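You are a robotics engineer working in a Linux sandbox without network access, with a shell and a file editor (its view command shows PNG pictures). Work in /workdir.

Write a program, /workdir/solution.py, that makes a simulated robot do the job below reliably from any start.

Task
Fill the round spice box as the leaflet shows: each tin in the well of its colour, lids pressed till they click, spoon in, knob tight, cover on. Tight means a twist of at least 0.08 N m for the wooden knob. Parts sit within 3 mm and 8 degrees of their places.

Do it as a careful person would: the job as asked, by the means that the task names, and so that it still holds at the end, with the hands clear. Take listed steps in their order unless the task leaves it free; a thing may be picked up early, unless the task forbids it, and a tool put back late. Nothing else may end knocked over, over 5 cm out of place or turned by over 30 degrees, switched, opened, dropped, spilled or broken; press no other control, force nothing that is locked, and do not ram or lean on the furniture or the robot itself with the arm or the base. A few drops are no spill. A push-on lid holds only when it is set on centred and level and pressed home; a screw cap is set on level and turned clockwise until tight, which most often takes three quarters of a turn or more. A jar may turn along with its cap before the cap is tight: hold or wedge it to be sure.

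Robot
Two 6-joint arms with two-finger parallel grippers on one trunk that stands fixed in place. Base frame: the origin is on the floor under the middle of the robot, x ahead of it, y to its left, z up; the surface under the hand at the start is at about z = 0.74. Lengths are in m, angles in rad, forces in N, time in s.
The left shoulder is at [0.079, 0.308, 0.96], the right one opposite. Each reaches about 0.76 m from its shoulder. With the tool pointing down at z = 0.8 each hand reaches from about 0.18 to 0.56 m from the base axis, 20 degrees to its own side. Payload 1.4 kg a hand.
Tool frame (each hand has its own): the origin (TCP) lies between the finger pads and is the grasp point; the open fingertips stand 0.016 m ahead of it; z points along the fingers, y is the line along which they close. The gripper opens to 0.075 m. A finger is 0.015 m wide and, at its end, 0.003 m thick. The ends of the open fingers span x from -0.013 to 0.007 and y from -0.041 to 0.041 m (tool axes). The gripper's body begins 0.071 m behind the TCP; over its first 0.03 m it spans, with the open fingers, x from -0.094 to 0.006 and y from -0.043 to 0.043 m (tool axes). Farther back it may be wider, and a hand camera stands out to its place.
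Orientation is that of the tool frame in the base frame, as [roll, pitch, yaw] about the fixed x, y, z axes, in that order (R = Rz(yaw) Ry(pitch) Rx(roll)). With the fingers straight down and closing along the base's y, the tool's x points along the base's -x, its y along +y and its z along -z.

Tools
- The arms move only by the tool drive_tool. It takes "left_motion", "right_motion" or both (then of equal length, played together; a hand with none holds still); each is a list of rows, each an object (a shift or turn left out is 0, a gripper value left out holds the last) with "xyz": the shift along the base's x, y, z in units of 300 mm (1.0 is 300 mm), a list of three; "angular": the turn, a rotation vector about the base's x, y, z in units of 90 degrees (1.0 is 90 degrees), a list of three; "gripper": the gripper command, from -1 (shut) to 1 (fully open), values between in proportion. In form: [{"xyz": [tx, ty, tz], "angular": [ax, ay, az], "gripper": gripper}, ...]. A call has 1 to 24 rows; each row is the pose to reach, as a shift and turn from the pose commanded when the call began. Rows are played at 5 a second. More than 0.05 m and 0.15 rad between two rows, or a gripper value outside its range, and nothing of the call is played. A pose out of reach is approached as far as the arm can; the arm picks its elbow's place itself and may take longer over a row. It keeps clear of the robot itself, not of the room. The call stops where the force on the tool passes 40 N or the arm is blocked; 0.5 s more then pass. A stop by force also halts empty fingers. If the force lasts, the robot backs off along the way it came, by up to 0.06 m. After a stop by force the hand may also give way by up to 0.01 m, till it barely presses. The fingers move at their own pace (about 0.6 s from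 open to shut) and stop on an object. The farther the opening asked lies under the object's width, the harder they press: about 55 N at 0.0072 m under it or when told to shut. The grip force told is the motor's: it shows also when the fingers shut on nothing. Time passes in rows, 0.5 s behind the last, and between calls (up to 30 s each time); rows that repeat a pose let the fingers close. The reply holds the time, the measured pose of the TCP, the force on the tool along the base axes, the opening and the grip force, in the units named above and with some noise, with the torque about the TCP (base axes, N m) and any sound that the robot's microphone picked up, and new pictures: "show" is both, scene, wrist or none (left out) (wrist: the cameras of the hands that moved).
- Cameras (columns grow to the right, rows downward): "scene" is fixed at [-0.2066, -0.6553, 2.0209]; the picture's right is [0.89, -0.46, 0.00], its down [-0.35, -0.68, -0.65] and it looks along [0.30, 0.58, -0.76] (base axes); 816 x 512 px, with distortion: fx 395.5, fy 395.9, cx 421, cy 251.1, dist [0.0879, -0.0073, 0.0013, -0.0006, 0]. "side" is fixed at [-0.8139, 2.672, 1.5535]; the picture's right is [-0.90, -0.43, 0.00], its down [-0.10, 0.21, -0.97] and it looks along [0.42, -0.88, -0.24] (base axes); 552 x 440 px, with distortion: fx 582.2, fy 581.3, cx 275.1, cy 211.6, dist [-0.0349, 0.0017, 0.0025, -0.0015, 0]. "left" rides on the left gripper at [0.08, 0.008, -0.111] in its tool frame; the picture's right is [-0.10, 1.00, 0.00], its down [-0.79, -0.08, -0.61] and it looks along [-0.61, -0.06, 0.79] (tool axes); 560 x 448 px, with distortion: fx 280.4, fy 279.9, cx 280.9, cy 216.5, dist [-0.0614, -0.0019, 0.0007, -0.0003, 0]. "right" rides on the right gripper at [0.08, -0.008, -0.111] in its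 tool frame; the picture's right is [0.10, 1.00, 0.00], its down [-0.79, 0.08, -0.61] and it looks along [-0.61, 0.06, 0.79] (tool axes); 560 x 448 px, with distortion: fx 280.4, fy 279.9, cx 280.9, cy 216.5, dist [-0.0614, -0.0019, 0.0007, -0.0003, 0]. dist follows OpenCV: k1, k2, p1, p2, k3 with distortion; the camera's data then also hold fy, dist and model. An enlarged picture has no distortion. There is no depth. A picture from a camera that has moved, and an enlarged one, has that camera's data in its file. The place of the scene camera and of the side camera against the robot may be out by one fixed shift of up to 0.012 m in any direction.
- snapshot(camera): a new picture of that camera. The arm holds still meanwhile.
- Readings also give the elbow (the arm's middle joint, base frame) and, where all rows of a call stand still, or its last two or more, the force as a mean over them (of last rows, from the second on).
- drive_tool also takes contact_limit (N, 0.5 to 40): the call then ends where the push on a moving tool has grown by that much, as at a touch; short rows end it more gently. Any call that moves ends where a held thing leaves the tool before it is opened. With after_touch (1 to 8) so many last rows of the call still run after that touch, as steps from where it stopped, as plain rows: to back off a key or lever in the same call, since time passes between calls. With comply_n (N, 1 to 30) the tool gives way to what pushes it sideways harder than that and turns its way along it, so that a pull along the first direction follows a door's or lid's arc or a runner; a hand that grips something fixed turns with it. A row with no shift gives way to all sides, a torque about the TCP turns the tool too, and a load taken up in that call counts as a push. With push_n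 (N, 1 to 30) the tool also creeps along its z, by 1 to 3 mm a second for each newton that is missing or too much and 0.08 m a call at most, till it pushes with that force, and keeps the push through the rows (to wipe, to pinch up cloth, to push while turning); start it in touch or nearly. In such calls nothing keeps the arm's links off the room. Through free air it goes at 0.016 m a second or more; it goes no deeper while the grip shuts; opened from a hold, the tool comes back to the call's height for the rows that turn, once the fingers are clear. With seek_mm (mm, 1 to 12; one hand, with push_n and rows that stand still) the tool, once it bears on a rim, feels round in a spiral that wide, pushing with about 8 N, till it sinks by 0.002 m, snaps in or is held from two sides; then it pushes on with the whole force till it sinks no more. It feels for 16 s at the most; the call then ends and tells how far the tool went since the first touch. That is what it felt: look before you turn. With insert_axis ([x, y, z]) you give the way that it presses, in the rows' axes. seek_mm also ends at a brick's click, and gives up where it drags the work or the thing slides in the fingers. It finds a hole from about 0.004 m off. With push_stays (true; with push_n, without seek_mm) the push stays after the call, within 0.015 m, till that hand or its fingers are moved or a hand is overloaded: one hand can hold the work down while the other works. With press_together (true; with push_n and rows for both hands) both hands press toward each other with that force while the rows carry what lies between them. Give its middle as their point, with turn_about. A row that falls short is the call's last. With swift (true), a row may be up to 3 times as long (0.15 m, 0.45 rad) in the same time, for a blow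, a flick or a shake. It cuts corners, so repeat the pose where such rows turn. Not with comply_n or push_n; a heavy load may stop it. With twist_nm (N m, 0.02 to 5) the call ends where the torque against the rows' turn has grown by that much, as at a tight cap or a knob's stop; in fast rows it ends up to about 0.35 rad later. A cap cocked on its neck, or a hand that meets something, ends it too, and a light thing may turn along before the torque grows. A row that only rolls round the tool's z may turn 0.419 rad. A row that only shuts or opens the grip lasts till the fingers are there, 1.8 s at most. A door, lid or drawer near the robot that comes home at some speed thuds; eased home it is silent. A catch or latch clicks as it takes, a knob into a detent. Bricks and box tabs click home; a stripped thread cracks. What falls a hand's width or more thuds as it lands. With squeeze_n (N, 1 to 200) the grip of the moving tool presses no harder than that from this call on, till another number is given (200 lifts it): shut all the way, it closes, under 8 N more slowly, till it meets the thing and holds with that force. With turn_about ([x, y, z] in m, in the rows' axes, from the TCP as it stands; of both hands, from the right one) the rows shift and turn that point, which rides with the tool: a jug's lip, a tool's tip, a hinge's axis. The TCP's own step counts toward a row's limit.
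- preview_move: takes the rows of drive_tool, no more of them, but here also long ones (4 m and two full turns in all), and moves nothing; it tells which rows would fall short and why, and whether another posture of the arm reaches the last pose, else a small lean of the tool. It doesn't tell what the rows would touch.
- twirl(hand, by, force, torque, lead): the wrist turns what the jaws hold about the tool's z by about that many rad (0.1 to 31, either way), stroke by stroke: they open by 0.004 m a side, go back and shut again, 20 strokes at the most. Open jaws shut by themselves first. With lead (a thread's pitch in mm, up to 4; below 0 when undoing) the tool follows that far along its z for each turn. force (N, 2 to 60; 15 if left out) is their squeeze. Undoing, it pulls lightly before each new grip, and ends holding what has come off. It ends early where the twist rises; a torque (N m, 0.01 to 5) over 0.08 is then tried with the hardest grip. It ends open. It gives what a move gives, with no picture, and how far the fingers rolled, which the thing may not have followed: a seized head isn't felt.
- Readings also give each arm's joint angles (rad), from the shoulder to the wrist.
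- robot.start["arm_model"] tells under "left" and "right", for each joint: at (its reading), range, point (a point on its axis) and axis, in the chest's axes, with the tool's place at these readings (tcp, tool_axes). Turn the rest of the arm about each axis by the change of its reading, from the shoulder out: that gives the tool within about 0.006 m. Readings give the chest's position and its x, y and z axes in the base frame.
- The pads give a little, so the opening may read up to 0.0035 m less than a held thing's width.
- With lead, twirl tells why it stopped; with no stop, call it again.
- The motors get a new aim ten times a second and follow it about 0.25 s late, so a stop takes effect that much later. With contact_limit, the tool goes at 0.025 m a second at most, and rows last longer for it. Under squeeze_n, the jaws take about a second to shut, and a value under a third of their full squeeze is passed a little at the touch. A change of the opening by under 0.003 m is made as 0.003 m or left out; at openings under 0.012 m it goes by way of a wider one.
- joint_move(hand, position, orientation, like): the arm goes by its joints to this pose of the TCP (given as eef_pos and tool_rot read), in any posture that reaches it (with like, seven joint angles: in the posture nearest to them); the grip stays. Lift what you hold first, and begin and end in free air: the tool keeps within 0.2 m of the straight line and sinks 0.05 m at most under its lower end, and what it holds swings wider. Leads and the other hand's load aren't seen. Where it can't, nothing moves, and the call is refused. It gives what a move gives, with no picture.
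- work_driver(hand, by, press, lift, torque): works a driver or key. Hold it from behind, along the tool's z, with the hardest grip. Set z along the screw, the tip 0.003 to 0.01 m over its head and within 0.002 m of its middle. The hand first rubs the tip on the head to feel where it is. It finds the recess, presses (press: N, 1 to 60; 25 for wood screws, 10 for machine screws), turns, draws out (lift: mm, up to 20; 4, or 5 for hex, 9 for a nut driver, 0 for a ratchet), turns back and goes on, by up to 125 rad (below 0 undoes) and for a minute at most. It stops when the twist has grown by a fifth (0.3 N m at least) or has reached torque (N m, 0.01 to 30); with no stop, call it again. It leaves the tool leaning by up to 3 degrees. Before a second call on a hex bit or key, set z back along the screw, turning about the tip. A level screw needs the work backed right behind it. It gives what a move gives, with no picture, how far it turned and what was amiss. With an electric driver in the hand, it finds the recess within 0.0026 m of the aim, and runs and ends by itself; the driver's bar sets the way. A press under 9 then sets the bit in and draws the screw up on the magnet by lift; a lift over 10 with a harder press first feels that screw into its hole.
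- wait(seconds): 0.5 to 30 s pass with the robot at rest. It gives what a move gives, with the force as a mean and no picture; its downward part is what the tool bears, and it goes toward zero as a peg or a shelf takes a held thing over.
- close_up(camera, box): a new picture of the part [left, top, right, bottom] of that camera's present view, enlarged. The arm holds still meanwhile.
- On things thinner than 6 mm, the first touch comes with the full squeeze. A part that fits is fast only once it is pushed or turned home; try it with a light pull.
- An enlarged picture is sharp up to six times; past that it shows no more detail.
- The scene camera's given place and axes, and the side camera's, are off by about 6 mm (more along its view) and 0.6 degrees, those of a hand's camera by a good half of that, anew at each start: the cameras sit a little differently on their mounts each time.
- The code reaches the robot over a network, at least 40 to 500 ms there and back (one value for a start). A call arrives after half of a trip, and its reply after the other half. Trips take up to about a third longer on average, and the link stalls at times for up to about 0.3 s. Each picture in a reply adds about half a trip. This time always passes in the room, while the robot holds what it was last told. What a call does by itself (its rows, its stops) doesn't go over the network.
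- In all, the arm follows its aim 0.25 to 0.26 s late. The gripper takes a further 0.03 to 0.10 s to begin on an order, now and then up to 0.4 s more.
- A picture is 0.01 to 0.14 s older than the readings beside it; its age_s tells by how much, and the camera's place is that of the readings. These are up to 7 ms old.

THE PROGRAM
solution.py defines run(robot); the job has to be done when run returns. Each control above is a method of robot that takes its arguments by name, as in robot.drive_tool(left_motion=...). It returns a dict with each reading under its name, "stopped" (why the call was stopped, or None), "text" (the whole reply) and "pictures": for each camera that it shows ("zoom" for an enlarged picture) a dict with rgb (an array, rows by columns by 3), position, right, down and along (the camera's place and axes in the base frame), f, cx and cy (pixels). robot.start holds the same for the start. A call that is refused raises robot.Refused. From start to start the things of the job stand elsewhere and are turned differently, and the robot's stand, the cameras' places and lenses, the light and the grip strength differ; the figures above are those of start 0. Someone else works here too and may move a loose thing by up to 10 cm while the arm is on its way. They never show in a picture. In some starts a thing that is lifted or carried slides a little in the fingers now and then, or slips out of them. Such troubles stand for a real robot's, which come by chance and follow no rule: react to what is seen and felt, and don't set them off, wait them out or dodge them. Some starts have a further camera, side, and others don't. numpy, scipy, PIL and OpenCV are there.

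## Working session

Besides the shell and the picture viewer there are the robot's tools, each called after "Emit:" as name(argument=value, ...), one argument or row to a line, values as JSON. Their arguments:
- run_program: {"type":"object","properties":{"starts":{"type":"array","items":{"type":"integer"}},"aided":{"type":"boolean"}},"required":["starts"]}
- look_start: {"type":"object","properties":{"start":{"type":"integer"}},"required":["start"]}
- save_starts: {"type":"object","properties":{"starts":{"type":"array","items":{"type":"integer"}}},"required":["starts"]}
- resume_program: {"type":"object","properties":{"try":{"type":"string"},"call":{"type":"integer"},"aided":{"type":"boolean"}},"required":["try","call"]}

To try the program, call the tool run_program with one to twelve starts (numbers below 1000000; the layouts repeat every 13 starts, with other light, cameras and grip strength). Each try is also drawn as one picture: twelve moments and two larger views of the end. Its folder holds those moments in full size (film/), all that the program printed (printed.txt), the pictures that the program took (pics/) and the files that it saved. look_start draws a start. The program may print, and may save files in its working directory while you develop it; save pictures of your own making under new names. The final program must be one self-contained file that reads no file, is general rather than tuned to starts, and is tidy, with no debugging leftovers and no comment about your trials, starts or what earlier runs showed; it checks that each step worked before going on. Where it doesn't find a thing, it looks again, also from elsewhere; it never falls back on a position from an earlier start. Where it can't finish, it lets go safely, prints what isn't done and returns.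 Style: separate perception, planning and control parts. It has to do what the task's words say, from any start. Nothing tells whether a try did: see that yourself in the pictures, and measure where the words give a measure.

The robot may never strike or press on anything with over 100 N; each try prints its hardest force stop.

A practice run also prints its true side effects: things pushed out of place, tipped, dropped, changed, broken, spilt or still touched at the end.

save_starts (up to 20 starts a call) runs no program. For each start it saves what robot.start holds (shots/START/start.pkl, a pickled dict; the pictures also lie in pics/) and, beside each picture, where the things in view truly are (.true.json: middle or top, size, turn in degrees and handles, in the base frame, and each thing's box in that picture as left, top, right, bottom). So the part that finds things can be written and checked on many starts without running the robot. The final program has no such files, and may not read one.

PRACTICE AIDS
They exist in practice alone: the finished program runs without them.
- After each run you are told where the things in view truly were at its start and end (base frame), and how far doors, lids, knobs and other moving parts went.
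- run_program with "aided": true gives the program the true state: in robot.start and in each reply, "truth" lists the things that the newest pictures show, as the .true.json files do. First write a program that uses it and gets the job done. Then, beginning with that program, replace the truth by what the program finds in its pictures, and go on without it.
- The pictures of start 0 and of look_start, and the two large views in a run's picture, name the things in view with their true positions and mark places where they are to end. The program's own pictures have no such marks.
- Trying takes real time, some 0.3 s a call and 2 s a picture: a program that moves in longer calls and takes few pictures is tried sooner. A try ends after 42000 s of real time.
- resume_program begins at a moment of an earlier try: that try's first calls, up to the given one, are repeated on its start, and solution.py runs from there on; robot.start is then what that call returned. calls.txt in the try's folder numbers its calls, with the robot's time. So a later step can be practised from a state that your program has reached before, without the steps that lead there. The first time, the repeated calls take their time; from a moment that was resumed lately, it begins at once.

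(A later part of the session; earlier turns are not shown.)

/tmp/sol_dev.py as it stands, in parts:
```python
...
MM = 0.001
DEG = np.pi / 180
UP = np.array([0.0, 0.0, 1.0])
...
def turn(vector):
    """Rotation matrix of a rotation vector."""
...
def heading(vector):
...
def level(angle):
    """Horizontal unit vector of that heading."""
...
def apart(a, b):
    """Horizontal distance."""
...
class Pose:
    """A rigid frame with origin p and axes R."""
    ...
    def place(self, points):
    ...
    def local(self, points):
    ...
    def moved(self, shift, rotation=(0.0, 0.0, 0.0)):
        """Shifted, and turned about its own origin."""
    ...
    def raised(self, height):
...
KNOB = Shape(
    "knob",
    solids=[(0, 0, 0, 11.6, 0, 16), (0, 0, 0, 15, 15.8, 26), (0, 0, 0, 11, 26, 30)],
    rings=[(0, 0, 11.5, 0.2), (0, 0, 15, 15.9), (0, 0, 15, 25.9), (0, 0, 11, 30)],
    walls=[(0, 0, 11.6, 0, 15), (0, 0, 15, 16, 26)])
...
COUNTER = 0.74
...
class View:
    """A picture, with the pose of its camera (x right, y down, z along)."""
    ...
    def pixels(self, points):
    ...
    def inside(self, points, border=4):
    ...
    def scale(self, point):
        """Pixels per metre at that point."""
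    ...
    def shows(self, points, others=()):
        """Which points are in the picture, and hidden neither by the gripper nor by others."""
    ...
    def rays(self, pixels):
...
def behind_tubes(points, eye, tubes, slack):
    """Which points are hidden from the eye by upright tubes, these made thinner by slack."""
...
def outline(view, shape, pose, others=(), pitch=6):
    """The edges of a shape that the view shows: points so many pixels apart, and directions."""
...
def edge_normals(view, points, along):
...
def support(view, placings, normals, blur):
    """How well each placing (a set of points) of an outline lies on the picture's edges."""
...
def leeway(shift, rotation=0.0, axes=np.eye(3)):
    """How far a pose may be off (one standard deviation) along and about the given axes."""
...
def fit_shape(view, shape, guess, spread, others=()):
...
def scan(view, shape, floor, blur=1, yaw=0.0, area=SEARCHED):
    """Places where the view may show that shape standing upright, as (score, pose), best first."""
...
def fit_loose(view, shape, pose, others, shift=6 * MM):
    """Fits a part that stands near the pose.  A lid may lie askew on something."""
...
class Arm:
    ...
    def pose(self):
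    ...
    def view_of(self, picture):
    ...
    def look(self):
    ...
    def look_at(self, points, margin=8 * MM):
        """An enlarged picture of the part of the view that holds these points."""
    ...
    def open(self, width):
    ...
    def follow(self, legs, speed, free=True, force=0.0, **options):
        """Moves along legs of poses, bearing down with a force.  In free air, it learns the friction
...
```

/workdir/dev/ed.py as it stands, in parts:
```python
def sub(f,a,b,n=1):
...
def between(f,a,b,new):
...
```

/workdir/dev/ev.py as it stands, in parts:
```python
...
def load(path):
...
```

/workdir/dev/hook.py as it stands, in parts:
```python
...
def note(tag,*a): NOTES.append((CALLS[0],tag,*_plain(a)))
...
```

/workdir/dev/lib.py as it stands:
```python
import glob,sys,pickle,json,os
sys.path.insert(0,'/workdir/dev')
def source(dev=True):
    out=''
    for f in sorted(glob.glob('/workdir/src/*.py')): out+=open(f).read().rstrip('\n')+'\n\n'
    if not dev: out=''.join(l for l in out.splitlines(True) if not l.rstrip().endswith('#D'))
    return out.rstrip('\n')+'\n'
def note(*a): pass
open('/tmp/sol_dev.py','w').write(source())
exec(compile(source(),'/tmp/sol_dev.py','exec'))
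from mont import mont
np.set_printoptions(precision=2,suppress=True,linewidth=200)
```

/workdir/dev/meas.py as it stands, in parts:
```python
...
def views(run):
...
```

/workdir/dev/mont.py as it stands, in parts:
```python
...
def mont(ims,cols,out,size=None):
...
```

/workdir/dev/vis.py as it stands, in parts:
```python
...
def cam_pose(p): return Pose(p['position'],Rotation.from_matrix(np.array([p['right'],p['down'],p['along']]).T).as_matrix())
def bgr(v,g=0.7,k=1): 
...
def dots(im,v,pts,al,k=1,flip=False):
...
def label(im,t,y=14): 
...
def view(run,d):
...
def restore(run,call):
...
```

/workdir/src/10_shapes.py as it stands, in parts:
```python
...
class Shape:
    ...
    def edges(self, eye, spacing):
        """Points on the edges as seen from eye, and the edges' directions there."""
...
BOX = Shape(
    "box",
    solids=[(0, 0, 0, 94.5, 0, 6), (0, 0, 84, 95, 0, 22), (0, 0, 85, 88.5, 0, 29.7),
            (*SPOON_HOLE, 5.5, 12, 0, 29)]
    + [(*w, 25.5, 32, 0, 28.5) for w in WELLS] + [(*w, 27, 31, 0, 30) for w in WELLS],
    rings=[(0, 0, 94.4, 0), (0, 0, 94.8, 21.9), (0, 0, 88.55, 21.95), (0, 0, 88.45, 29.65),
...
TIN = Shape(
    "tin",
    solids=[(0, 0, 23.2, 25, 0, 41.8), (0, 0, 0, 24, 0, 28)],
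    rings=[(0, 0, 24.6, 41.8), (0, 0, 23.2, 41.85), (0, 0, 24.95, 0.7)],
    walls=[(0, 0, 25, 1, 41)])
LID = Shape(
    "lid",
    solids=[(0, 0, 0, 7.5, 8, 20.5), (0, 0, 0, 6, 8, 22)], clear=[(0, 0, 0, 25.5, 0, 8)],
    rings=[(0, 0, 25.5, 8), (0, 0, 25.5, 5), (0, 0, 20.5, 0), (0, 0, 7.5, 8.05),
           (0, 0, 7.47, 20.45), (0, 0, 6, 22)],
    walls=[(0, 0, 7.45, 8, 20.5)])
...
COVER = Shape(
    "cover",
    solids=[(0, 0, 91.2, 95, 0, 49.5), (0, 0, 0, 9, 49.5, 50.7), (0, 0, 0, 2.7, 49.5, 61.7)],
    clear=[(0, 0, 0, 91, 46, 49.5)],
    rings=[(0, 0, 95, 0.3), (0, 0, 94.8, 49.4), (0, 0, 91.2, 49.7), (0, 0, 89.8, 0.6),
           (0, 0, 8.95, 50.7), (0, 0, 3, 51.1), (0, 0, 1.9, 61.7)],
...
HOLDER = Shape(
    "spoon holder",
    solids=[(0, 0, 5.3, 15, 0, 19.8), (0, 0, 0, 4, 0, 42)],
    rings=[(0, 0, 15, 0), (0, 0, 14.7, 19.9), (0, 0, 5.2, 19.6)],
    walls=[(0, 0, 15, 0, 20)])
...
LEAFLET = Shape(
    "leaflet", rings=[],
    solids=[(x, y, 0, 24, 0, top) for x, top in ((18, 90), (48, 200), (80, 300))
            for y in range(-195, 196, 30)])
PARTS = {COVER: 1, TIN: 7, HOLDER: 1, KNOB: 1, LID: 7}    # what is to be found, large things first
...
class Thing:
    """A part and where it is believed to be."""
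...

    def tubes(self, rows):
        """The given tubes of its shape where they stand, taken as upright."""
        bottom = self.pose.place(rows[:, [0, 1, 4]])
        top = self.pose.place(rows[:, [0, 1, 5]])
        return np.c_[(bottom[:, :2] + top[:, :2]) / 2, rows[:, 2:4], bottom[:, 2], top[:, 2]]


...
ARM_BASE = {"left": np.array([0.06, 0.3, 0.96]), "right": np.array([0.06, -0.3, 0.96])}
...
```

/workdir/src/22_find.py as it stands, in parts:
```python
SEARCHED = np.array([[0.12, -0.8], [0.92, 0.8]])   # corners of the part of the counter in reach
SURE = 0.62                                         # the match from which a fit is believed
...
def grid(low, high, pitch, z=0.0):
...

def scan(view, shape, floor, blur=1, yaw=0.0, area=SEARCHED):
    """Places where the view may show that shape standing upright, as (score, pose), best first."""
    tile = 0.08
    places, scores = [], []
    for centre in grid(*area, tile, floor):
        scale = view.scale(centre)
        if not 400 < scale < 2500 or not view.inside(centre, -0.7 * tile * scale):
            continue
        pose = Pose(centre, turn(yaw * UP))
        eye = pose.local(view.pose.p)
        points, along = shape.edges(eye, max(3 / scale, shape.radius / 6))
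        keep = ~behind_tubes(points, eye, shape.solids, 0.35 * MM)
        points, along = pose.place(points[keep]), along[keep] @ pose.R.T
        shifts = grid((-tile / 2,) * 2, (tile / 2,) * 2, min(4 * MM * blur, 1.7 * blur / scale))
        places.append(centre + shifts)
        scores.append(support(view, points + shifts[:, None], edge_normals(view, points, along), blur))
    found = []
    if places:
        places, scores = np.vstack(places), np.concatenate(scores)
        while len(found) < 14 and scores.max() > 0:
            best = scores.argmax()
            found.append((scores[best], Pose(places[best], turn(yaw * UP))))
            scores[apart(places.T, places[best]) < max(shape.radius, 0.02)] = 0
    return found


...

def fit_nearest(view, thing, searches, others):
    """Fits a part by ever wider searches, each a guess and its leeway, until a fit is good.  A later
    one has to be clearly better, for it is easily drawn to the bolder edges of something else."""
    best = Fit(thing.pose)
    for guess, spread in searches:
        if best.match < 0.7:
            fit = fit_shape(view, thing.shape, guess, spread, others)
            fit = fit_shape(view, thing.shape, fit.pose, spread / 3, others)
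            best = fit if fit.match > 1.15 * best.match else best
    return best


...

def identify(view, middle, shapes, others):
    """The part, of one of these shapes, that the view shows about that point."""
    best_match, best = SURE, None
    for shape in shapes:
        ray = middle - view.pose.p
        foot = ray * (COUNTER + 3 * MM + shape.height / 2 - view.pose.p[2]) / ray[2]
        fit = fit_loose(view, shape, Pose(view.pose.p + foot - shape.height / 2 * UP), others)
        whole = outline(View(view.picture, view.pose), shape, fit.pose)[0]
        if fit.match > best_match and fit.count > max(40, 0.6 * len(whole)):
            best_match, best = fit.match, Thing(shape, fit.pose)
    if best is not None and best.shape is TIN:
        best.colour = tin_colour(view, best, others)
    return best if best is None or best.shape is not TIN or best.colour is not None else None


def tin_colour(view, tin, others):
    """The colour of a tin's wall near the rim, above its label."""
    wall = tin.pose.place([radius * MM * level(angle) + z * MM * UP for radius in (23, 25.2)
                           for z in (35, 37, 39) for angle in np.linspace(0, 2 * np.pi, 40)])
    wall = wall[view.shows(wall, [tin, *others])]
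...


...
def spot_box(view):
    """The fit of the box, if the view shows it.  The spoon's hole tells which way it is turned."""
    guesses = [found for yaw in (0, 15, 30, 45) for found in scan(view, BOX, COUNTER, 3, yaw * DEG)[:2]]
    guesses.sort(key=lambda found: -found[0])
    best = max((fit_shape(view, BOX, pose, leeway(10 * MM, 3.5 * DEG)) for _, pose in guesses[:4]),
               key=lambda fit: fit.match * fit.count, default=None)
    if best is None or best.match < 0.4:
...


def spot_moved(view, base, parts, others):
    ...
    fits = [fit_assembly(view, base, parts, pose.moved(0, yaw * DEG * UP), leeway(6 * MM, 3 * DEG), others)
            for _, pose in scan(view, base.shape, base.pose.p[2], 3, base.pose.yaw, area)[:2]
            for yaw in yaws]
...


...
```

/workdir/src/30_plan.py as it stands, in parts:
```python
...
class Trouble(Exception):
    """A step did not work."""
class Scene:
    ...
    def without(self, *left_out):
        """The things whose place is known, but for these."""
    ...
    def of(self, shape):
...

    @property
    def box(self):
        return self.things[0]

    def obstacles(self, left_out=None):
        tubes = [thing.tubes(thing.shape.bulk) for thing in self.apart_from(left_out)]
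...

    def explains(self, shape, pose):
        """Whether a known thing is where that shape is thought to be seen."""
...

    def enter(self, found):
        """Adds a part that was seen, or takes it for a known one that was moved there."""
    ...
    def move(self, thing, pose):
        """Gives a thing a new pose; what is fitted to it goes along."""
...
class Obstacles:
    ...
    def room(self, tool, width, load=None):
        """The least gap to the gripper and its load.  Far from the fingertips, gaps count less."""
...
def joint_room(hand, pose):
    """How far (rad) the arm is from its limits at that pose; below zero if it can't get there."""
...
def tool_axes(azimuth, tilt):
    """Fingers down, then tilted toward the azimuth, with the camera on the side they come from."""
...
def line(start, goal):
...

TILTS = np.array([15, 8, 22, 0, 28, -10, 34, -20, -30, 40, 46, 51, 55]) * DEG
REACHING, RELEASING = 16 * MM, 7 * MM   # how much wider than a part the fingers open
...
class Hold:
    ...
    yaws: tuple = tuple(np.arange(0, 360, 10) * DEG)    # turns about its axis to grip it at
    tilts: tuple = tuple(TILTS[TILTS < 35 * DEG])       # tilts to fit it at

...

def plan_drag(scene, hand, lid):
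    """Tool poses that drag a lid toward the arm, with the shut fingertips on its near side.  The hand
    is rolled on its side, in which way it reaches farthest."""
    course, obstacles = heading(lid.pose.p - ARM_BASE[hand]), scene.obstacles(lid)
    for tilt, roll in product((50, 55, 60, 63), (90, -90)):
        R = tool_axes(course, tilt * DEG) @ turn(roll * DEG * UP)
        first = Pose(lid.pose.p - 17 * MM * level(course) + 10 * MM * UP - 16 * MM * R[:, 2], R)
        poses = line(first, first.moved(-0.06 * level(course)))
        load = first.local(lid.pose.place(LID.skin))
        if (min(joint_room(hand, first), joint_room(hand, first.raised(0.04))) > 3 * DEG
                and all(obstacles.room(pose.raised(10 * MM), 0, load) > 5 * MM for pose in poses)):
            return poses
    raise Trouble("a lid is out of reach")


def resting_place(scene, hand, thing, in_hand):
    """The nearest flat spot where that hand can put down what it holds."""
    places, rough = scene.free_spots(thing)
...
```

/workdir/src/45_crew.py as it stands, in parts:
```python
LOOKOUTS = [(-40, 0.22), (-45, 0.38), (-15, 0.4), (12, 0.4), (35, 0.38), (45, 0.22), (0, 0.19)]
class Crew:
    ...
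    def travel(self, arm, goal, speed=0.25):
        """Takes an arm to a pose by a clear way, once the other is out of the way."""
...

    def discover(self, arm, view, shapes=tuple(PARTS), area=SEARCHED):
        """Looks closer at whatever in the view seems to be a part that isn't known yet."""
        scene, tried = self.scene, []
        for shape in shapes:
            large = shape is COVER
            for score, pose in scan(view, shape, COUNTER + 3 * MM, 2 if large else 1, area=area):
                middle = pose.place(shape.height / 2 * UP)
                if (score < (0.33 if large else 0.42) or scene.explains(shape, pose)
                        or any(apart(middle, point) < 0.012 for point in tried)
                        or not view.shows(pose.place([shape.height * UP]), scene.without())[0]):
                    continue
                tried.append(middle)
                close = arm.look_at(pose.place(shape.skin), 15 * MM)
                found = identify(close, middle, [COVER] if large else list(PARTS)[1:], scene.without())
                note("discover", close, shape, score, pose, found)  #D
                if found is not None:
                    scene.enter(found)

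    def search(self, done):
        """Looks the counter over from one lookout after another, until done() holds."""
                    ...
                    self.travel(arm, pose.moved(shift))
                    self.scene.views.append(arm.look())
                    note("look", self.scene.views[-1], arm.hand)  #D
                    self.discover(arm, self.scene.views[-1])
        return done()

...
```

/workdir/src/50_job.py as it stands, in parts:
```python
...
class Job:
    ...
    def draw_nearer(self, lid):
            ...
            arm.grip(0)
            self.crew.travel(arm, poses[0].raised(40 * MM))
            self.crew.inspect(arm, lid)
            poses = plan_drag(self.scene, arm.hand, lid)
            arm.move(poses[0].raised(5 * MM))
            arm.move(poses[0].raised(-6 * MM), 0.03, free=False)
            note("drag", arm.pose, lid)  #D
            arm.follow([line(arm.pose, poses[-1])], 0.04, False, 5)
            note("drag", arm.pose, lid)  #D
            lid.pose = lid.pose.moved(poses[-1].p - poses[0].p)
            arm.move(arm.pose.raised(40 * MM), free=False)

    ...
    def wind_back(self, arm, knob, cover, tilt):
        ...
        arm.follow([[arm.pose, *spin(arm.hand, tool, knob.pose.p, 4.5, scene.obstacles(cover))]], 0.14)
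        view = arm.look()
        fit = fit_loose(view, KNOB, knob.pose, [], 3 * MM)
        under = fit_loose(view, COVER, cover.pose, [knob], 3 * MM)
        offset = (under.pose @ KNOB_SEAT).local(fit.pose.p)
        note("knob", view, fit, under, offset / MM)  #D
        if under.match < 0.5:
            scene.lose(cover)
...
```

View /workdir/v/a.png

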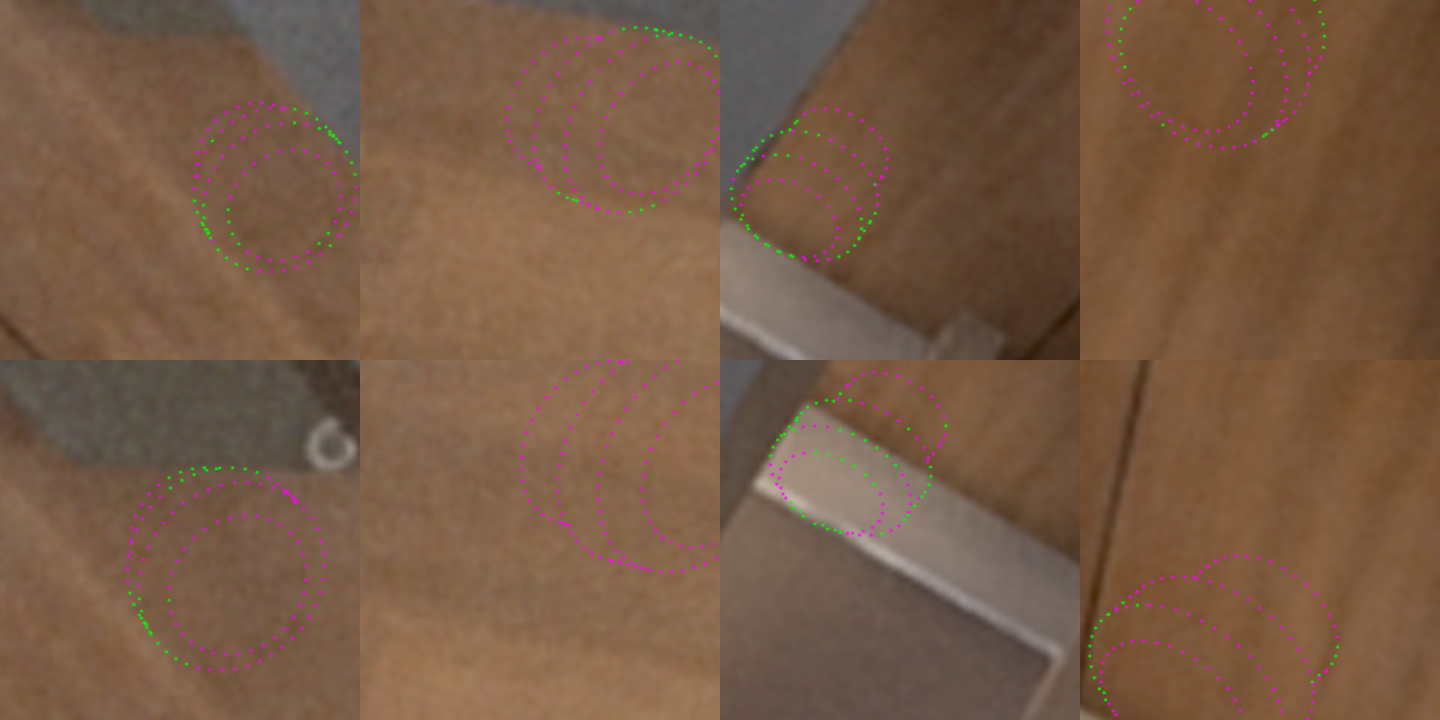

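```bash
cd /workdir && cat > dev/t1.py <<'E'
import sys; sys.path.insert(0,'/workdir/dev')
from vis import *
job=restore('022_start2',124); s=job.scene
ref=cv2.imread('runs/022_start2/pics/066_right.png')[:,:,::-1]
v=min(s.views,key=lambda v:np.abs(v.rgb.astype(int)-ref).mean())
ray=v.rays(np.array([[150,188.]]))[0]; k=v.pose.p+ray*(0.755-v.pose.p[2])/ray[2]; print(k)
ims=[]
for v in s.views:
    if v.shows(k[None])[0]:
        f=scan(v,KNOB,COUNTER+3*MM); near=[(i,round(float(sc),2),(p.p*1000).round()) for i,(sc,p) in enumerate(f) if apart(p.p,k)<0.03]
        fit=fit_loose(v,KNOB,Pose((*k[:2],0.74)),[])
        print(v.call,'scale %.0f'%v.scale(k),near,'last %.2f'%f[-1][0],fit.match,fit.count,fit.pose.p,[round(float(a[0]),2) for a in f[:8]])
        u=v.pixels(k).astype(int); im=dots(bgr(v,0.7,6),v,*outline(v,KNOB,fit.pose,(),2),6); ims.append(cv2.getRectSubPix(im,(360,360),tuple((6.*u).tolist())))
mont(ims,4,'v/a.png')
E
python dev/t1.py
```

```text
[ 0.6  -0.6   0.76]
(55, 'right') scale 662 [(4, 0.33, array([ 590., -595.,  743.]))] last 0.28 0.53160644 42 [ 0.6  -0.6   0.73] [0.4, 0.37, 0.36, 0.35, 0.33, 0.33, 0.32, 0.32]
(57, 'right') scale 598 [(2, 0.34, array([ 584., -598.,  743.]))] last 0.21 0.563127 44 [ 0.6  -0.6   0.73] [0.38, 0.38, 0.34, 0.27, 0.25, 0.23, 0.23, 0.23]
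(97, 'right') scale 744 [(5, 0.3, array([ 590., -593.,  743.]))] last 0.26 0.5266706 41 [ 0.6  -0.6   0.73] [0.39, 0.36, 0.33, 0.32, 0.31, 0.3, 0.29, 0.29]
(99, 'right') scale 647 [(1, 0.29, array([ 577., -591.,  743.])), (5, 0.24, array([ 627., -596.,  743.]))] last 0.20 0.43051004 43 [ 0.59 -0.6   0.73] [0.37, 0.29, 0.28, 0.26, 0.24, 0.24, 0.23, 0.23]
(101, 'right') scale 537 [(5, 0.21, array([ 590., -601.,  743.]))] last 0.19 0.46508995 41 [ 0.59 -0.6   0.73] [0.36, 0.3, 0.28, 0.25, 0.22, 0.21, 0.2, 0.2]
(103, 'right') scale 614 [] last 0.21 0.3505465 27 [ 0.6  -0.6   0.73] [0.29, 0.29, 0.29, 0.29, 0.28, 0.25, 0.24, 0.23]
```

View /workdir/v/a.png

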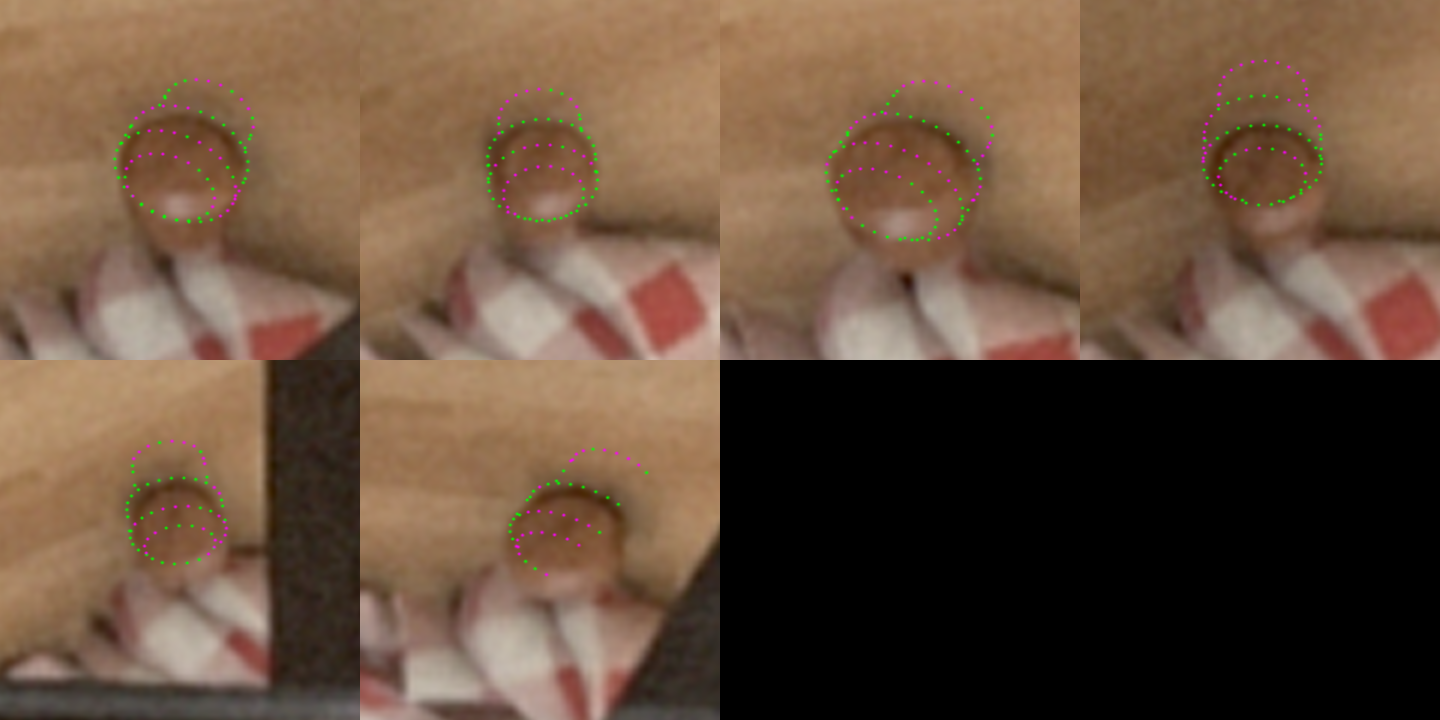

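```bash
cd /workdir && python - <<'E'
import sys; sys.path.insert(0,'/workdir/dev')
from vis import *
ims=[]
for k in (2,15,28):
    st=pickle.load(open(f'shots/{k}/start.pkl','rb'))
    for c,p in st['pictures'].items():
        v=View(p,cam_pose(p)); q=np.array([0.595,-0.6,0.755])
        if v.inside(q):
            u=v.pixels(q); z=max(2,min(12,5000/v.scale(q))); im=bgr(v,0.7,z); ims.append(label(cv2.getRectSubPix(im,(400,400),tuple((z*u).tolist())),f'{k} {c} {v.pose.p}'))
mont(ims,4,'v/a.png')
E
```

```text
(no output)
```

View /workdir/v/a.png

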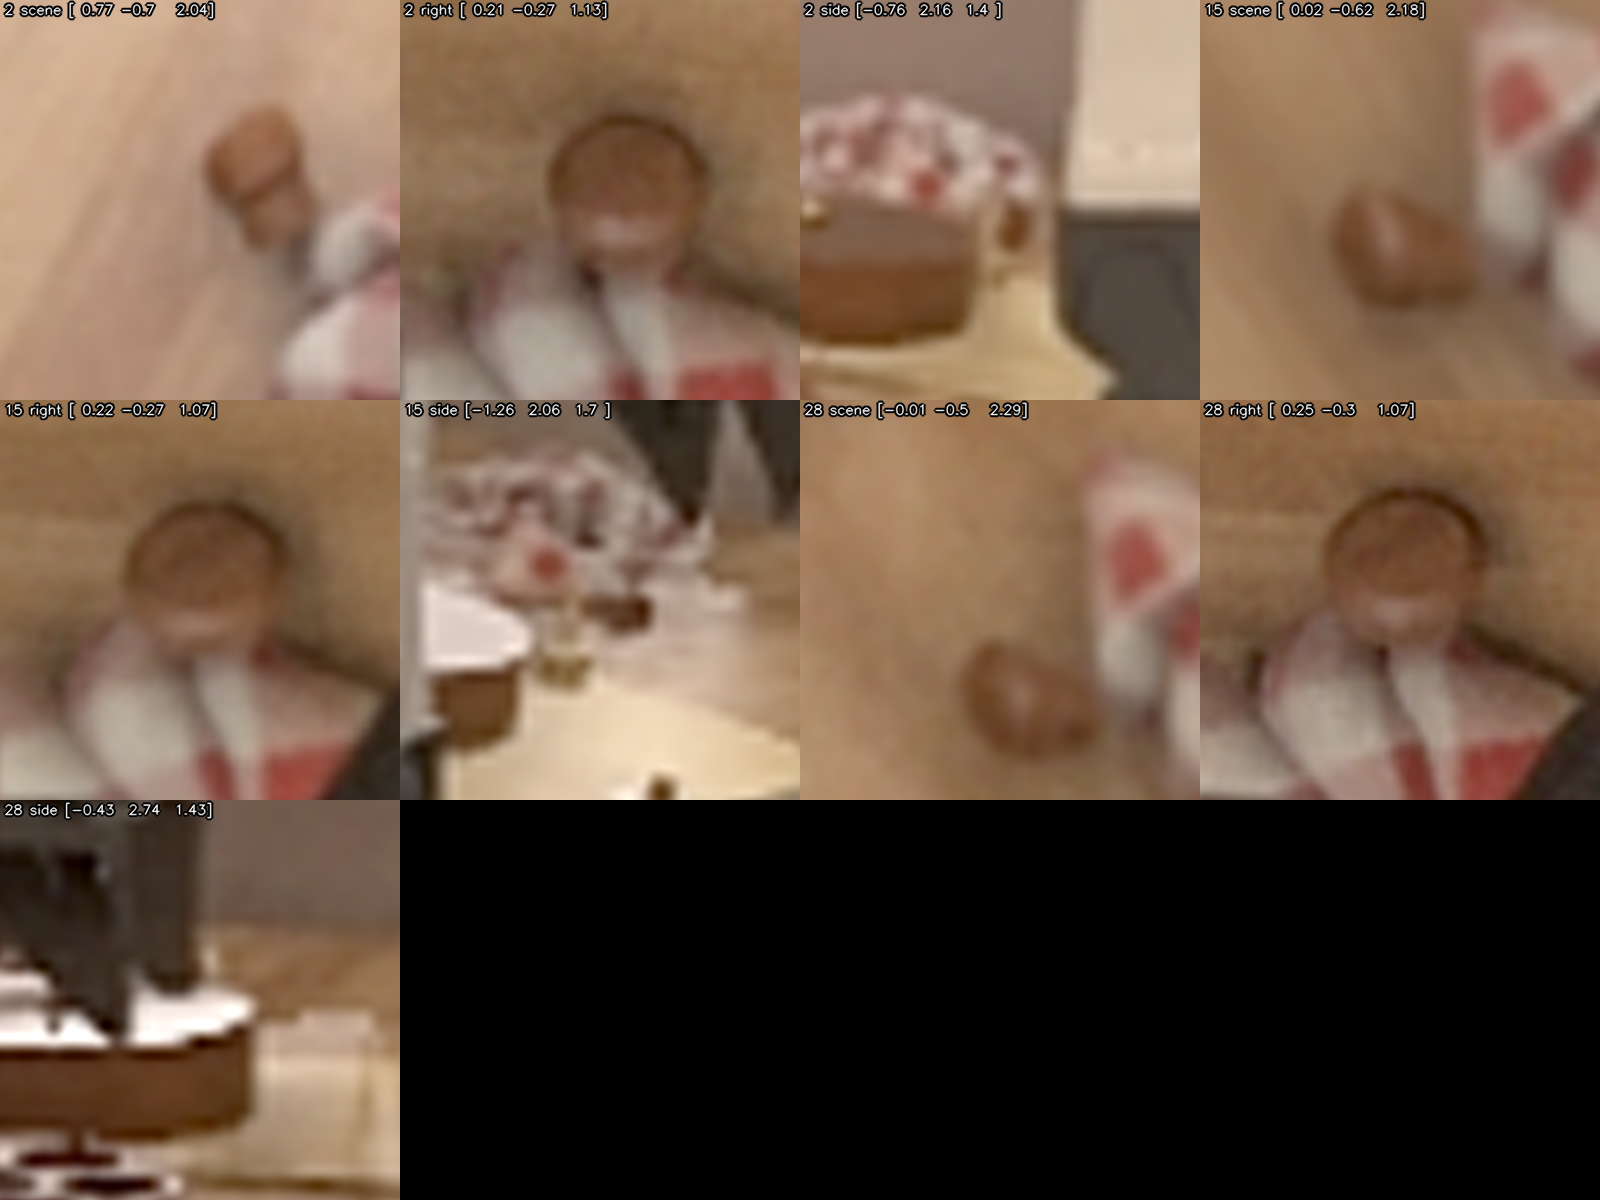

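```bash
cd /workdir && python - <<'E'
import sys; sys.path.insert(0,'/workdir/dev')
from ed import *
between('src/22_find.py','def scan(view','def fit_nearest','''def rests(shape, toppled):
    """The poses in which a part may rest at the origin of the counter."""
    floor = (COUNTER + 3 * MM) * UP
    lying = Pose((-shape.height / 2, 0, shape.radius), turn((0, 90 * DEG, 0)))
    return [Pose(floor)] + [Pose(floor, turn(yaw * DEG * UP)) @ lying
                            for yaw in range(0, 360 if toppled else 0, 30)]


def scan(view, shape, poses, blur=1, area=SEARCHED):
    """Where the view may show that shape in one of the poses, shifted over an area of the counter.
    Gives (score, pose), best first."""
    tile = 0.08
    places, scores, kinds = [], [], []
    for centre, rest in product(grid(*area, tile), poses):
        pose = rest.moved(centre)
        scale = view.scale(pose.p)
        if not 400 < scale < 2500 or not view.inside(pose.p, -0.7 * tile * scale):
            continue
        eye = pose.local(view.pose.p)
        points, along = shape.edges(eye, max(3 / scale, shape.radius / 6))
        keep = ~behind_tubes(points, eye, shape.solids, 0.35 * MM)
        points, along = pose.place(points[keep]), along[keep] @ pose.R.T
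        shifts = grid((-tile / 2,) * 2, (tile / 2,) * 2, min(4 * MM * blur, 1.7 * blur / scale))
        places.append(centre + shifts)
        scores.append(support(view, points + shifts[:, None], edge_normals(view, points, along), blur))
        kinds += [rest] * len(shifts)
    found = []
    if places:
        places, scores = np.vstack(places), np.concatenate(scores)
        while len(found) < 14 and scores.max() > 0:
            best = scores.argmax()
            found.append((scores[best], kinds[best].moved(places[best])))
            scores[apart(places.T, places[best]) < max(shape.radius, 0.02)] = 0
    return found


def fit_loose(view, shape, pose, others, shift=6 * MM):
    """Fits a part that rests near the pose.  A lid or a toppled part may lie askew."""
    askew = shape is LID or pose.lean > 20 * DEG
    fit = fit_shape(view, shape, pose, leeway(shift, (7 if askew else 1) * DEG), others)
    return fit_shape(view, shape, fit.pose, leeway(1.5 * MM, 1.5 * DEG), others)


''')
between('src/22_find.py','def identify(','def tin_colour','''def identify(view, guess, others):
    """The part that the view shows where one is guessed: that one, or a standing one of about its size."""
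    guesses, ray = [guess], guess.middle - view.pose.p
    for shape in (TIN, HOLDER, KNOB, LID) if guess.shape is not COVER else ():
        middle = view.pose.p + ray * (COUNTER + 3 * MM + shape.height / 2 - view.pose.p[2]) / ray[2]
        if shape is not guess.shape or guess.pose.lean > 0:
            guesses.append(Thing(shape, Pose(middle - shape.height / 2 * UP)))
    best_match, best = SURE, None
    for thing in guesses:
        fit = fit_loose(view, thing.shape, thing.pose, others)
        whole = outline(View(view.picture, view.pose), thing.shape, fit.pose)[0]
        if fit.match > best_match and fit.count > max(40, 0.6 * len(whole)):
            best_match, best = fit.match, Thing(thing.shape, fit.pose)
    if best is not None and best.shape is TIN:
        best.colour = tin_colour(view, best, others)
    return best if best is None or best.shape is not TIN or best.colour is not None else None


''')
sub('src/22_find.py','''    guesses = [found for yaw in (0, 15, 30, 45) for found in scan(view, BOX, COUNTER, 3, yaw * DEG)[:2]]
''','''    guesses = [found for yaw in (0, 15, 30, 45)
               for found in scan(view, BOX, [Pose(COUNTER * UP, turn(yaw * DEG * UP))], 3)[:2]]
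''')
sub('src/22_find.py','scan(view, base.shape, base.pose.p[2], 3, base.pose.yaw, area)','scan(view, base.shape, [Pose(base.pose.p * UP, base.pose.R)], 3, area)')
sub('src/10_shapes.py','''    def tubes(self, rows):''','''    @property
    def middle(self):
        return self.pose.place(self.shape.height / 2 * UP)

    def tubes(self, rows):''')
between('src/45_crew.py','    def discover(','    def search(','''    def discover(self, arm, view, shapes=tuple(PARTS), area=SEARCHED):
        """Looks closer at whatever in the view seems to be a part that isn't known yet."""
        scene, tried = self.scene, []
        for shape in shapes:
            large, toppled = shape is COVER, shape is KNOB and not scene.of(KNOB)
            for score, pose in scan(view, shape, rests(shape, toppled), 2 if large else 1, area):
                guess = Thing(shape, pose)
                if (score < (0.33 if large else 0.42) or scene.explains(guess)
                        or any(apart(guess.middle, point) < 0.012 for point in tried)
                        or not view.shows(pose.place([shape.height * UP]), scene.without())[0]):
                    continue
                tried.append(guess.middle)
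                close = arm.look_at(pose.place(shape.skin), 15 * MM)
                found = identify(close, guess, scene.without())
                note("discover", close, shape, score, pose, found)  #D
                if found is not None:
                    scene.enter(found)

''')
sub('src/45_crew.py','''                    self.scene.views.append(arm.look())
                    note("look", self.scene.views[-1], arm.hand)  #D
                    self.discover(arm, self.scene.views[-1])
''','''                    view = arm.look()
                    note("look", view, arm.hand)  #D
                    if len(self.scene.views) < 2 * len(LOOKOUTS):
                        self.scene.views.append(arm.view_of(view.picture))
                    self.discover(arm, view)
''')
between('src/30_plan.py','    def explains(','    def enter(','''    def explains(self, guess):
        """Whether a known thing is where a part is thought to be seen."""
        return any(apart(guess.middle, thing.middle)
                   < max(thing.shape.radius + guess.shape.radius - 0.02, 0.02)
                   for thing in self.without(*self.of(LEAFLET)))

''')
sub('src/30_plan.py','-20, -30, 40, 46, 51, 55]','-20, -30, 40, -40, 46, 51, 55]')
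sub('src/30_plan.py','TILTS[TILTS < 35 * DEG]','TILTS[np.abs(TILTS) < 35 * DEG]')
between('src/30_plan.py','def plan_drag(','def resting_place','''def plan_drag(scene, hand, lid):
    """Tool poses that draw a lid toward the arm, with the shut fingertips hooked behind its stud.  The
    hand is rolled on its side, in which way it reaches farthest."""
    course, obstacles = heading(lid.pose.p - ARM_BASE[hand]), scene.obstacles(lid)
    tips = lid.pose.p + 13 * MM * level(course) + 20 * MM * UP
    for tilt, roll in product((48, 52, 56, 60), (90, -90)):
        R = tool_axes(course, tilt * DEG) @ turn(roll * DEG * UP)
        first = Pose(tips - 16 * MM * R[:, 2], R)
        poses = line(first, first.moved(-0.07 * level(course)))
        load = first.local(lid.pose.place(LID.skin))
        if (min(joint_room(hand, first), joint_room(hand, first.raised(0.03))) > 6 * DEG
                and all(obstacles.room(pose.raised(10 * MM), 0, load) > 5 * MM for pose in poses)):
            return poses
    raise Trouble("a lid is out of reach")


''')
sub('src/50_job.py','''            self.crew.travel(arm, poses[0].raised(40 * MM))''','''            self.crew.travel(arm, poses[0].raised(30 * MM))''')
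sub('src/50_job.py','''            arm.move(poses[0].raised(5 * MM))
            arm.move(poses[0].raised(-6 * MM), 0.03, free=False)
            note("drag", arm.pose, lid)  #D
            arm.follow([line(arm.pose, poses[-1])], 0.04, False, 5)
''','''            arm.move(poses[0].raised(8 * MM))
            arm.move(poses[0].raised(-3 * MM), 0.03, free=False)
            note("drag", arm.pose, lid)  #D
            arm.follow([line(arm.pose, poses[-1].raised(-3 * MM))], 0.04, False, 2)
''')
sub('src/50_job.py','''arm.move(arm.pose.raised(40 * MM), free=False)''','''arm.move(arm.pose.raised(30 * MM), free=False)''')
E
cat > dev/t1.py <<'E'
import sys; sys.path.insert(0,'/workdir/dev')
from vis import *
import time
job=restore('022_start2',124); s=job.scene
k=np.array([0.595,-0.6,0.755]); ims=[]
for v in s.views:
    t=time.time(); f=[(sc,p) for sc,p in scan(v,KNOB,rests(KNOB,True)) if not s.explains(Thing(KNOB,p)) and v.shows(p.place([0.03*UP]),s.without())[0]]
    near=[(i,sc,p) for i,(sc,p) in enumerate(f) if apart(p.p,k)<0.04]
    print(v.call,'%.1fs'%(time.time()-t),[round(float(a[0]),2) for a in f[:6]],[(i,round(float(sc),2),p.axis) for i,sc,p in near]); v.blurred={}
    if near:
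        fit=fit_loose(v,KNOB,near[0][2],[]); print('   ',fit.match,fit.count,fit.pose.p*1000,fit.pose.axis)
        u=v.pixels(k).astype(int); im=dots(bgr(v,0.7,6),v,*outline(v,KNOB,fit.pose,(),2),6); ims.append(cv2.getRectSubPix(im,(360,360),tuple((6.*u).tolist())))
mont(ims,4,'v/a.png')
E
python dev/t1.py
```

```text
(35, 'right') 3.4s [0.59, 0.55, 0.53, 0.53, 0.52, 0.52] []
(41, 'right') 3.8s [0.62, 0.57, 0.53, 0.51, 0.48, 0.48] []
(50, 'right') 4.3s [] []
(55, 'right') 3.9s [0.41] [(0, 0.41, array([-0.87,  0.5 ,  0.  ]))]
    0.7177936 40 [ 611.74 -610.79  755.18] [-0.82  0.54  0.18]
(57, 'right') 3.8s [0.43, 0.41, 0.4, 0.39, 0.39, 0.38] [(0, 0.43, array([-0.87,  0.5 ,  0.  ]))]
    0.61510795 40 [ 608.31 -610.44  758.19] [-0.85  0.51  0.16]
(60, 'right') 3.4s [0.42, 0.37, 0.37, 0.36, 0.36, 0.35] []
(62, 'right') 4.6s [0.65, 0.55, 0.47, 0.43, 0.4, 0.4] []
(66, 'left') 3.7s [0.62, 0.6, 0.59, 0.59, 0.57, 0.56] []
(70, 'left') 3.9s [0.57, 0.54, 0.52, 0.52, 0.51, 0.51] []
(72, 'left') 4.8s [] []
(74, 'left') 4.8s [0.7, 0.67, 0.65, 0.62, 0.61, 0.58] []
(78, 'left') 4.0s [0.4, 0.39, 0.38, 0.35, 0.35, 0.34] []
(80, 'left') 3.6s [0.5, 0.47, 0.43, 0.42, 0.41, 0.41] []
(84, 'left') 4.9s [0.64, 0.62, 0.51, 0.51, 0.5, 0.49] []
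(89, 'right') 5.0s [0.61, 0.61, 0.57, 0.57, 0.57, 0.51] []
(91, 'right') 5.4s [0.5, 0.49, 0.49, 0.49, 0.49, 0.48] []
(94, 'right') 5.8s [0.4] []
(97, 'right') 5.7s [0.4, 0.38, 0.38] [(0, 0.4, array([-0.87,  0.5 ,  0.  ]))]
    0.58431756 41 [ 612.42 -610.71  756.33] [-0.81  0.57  0.17]
(99, 'right') 5.1s [0.5, 0.47, 0.47, 0.46, 0.46, 0.45] [(3, 0.46, array([-0.87,  0.5 ,  0.  ]))]
    0.69982654 41 [ 610.65 -610.91  758.14] [-0.84  0.53  0.14]
(101, 'right') 4.2s [0.51, 0.49, 0.45, 0.44, 0.38, 0.36] [(2, 0.45, array([-0.87,  0.5 ,  0.  ]))]
    0.67866737 41 [ 601.71 -605.22  761.26] [-0.89  0.44 -0.11]
(103, 'right') 6.0s [0.5, 0.47, 0.45, 0.45, 0.41, 0.4] []
(106, 'left') 5.1s [0.62, 0.61, 0.61, 0.59, 0.58, 0.54] []
(109, 'left') 5.4s [0.6, 0.53, 0.53, 0.51, 0.51, 0.51] []
(111, 'left') 5.6s [0.45, 0.4] []
(113, 'left') 5.3s [0.49, 0.48, 0.48, 0.47, 0.46, 0.41] []
(116, 'left') 4.5s [0.47, 0.47, 0.36, 0.34, 0.32, 0.29] []
(119, 'left') 3.8s [0.45, 0.41, 0.4, 0.38, 0.37, 0.35] []
(122, 'left') 6.1s [0.51, 0.5, 0.47, 0.45, 0.44, 0.43] []
```

View /workdir/v/a.png

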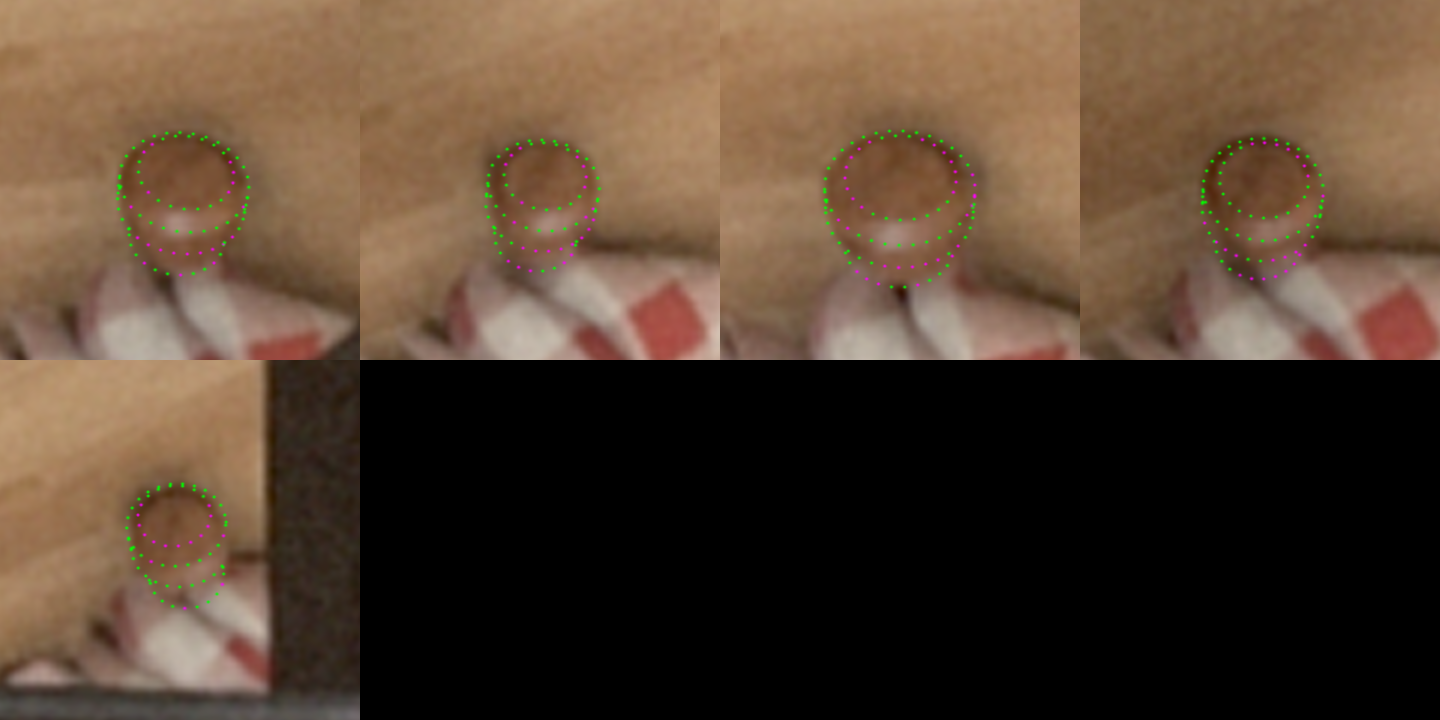

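```bash
cd /workdir && cat > dev/t1.py <<'E'
import sys; sys.path.insert(0,'/workdir/dev')
from vis import *
import time
job=restore('022_start2',124); s=job.scene
ims=[]
for v in s.views[:14]:
    t=time.time(); f=[(sc,p) for sc,p in scan(v,KNOB,rests(KNOB,True)) if not s.explains(Thing(KNOB,p)) and v.shows(p.place([0.03*UP]),s.without())[0]]
    for sc,p in f[:3]:
        fit=fit_loose(v,KNOB,p,[])
        u=v.pixels(p.p).astype(int); im=dots(bgr(v,0.7,3),v,*outline(v,KNOB,fit.pose,(),2),3); ims.append(label(label(cv2.getRectSubPix(im,(190,190),tuple((3.*u).tolist())),f'{sc:.2f} {fit.match:.2f} n{fit.count}'),str(p.p[:2]),30))
    v.blurred={}
mont(ims,8,'v/a.png')
E
python dev/t1.py
```

```text
(no output)
```

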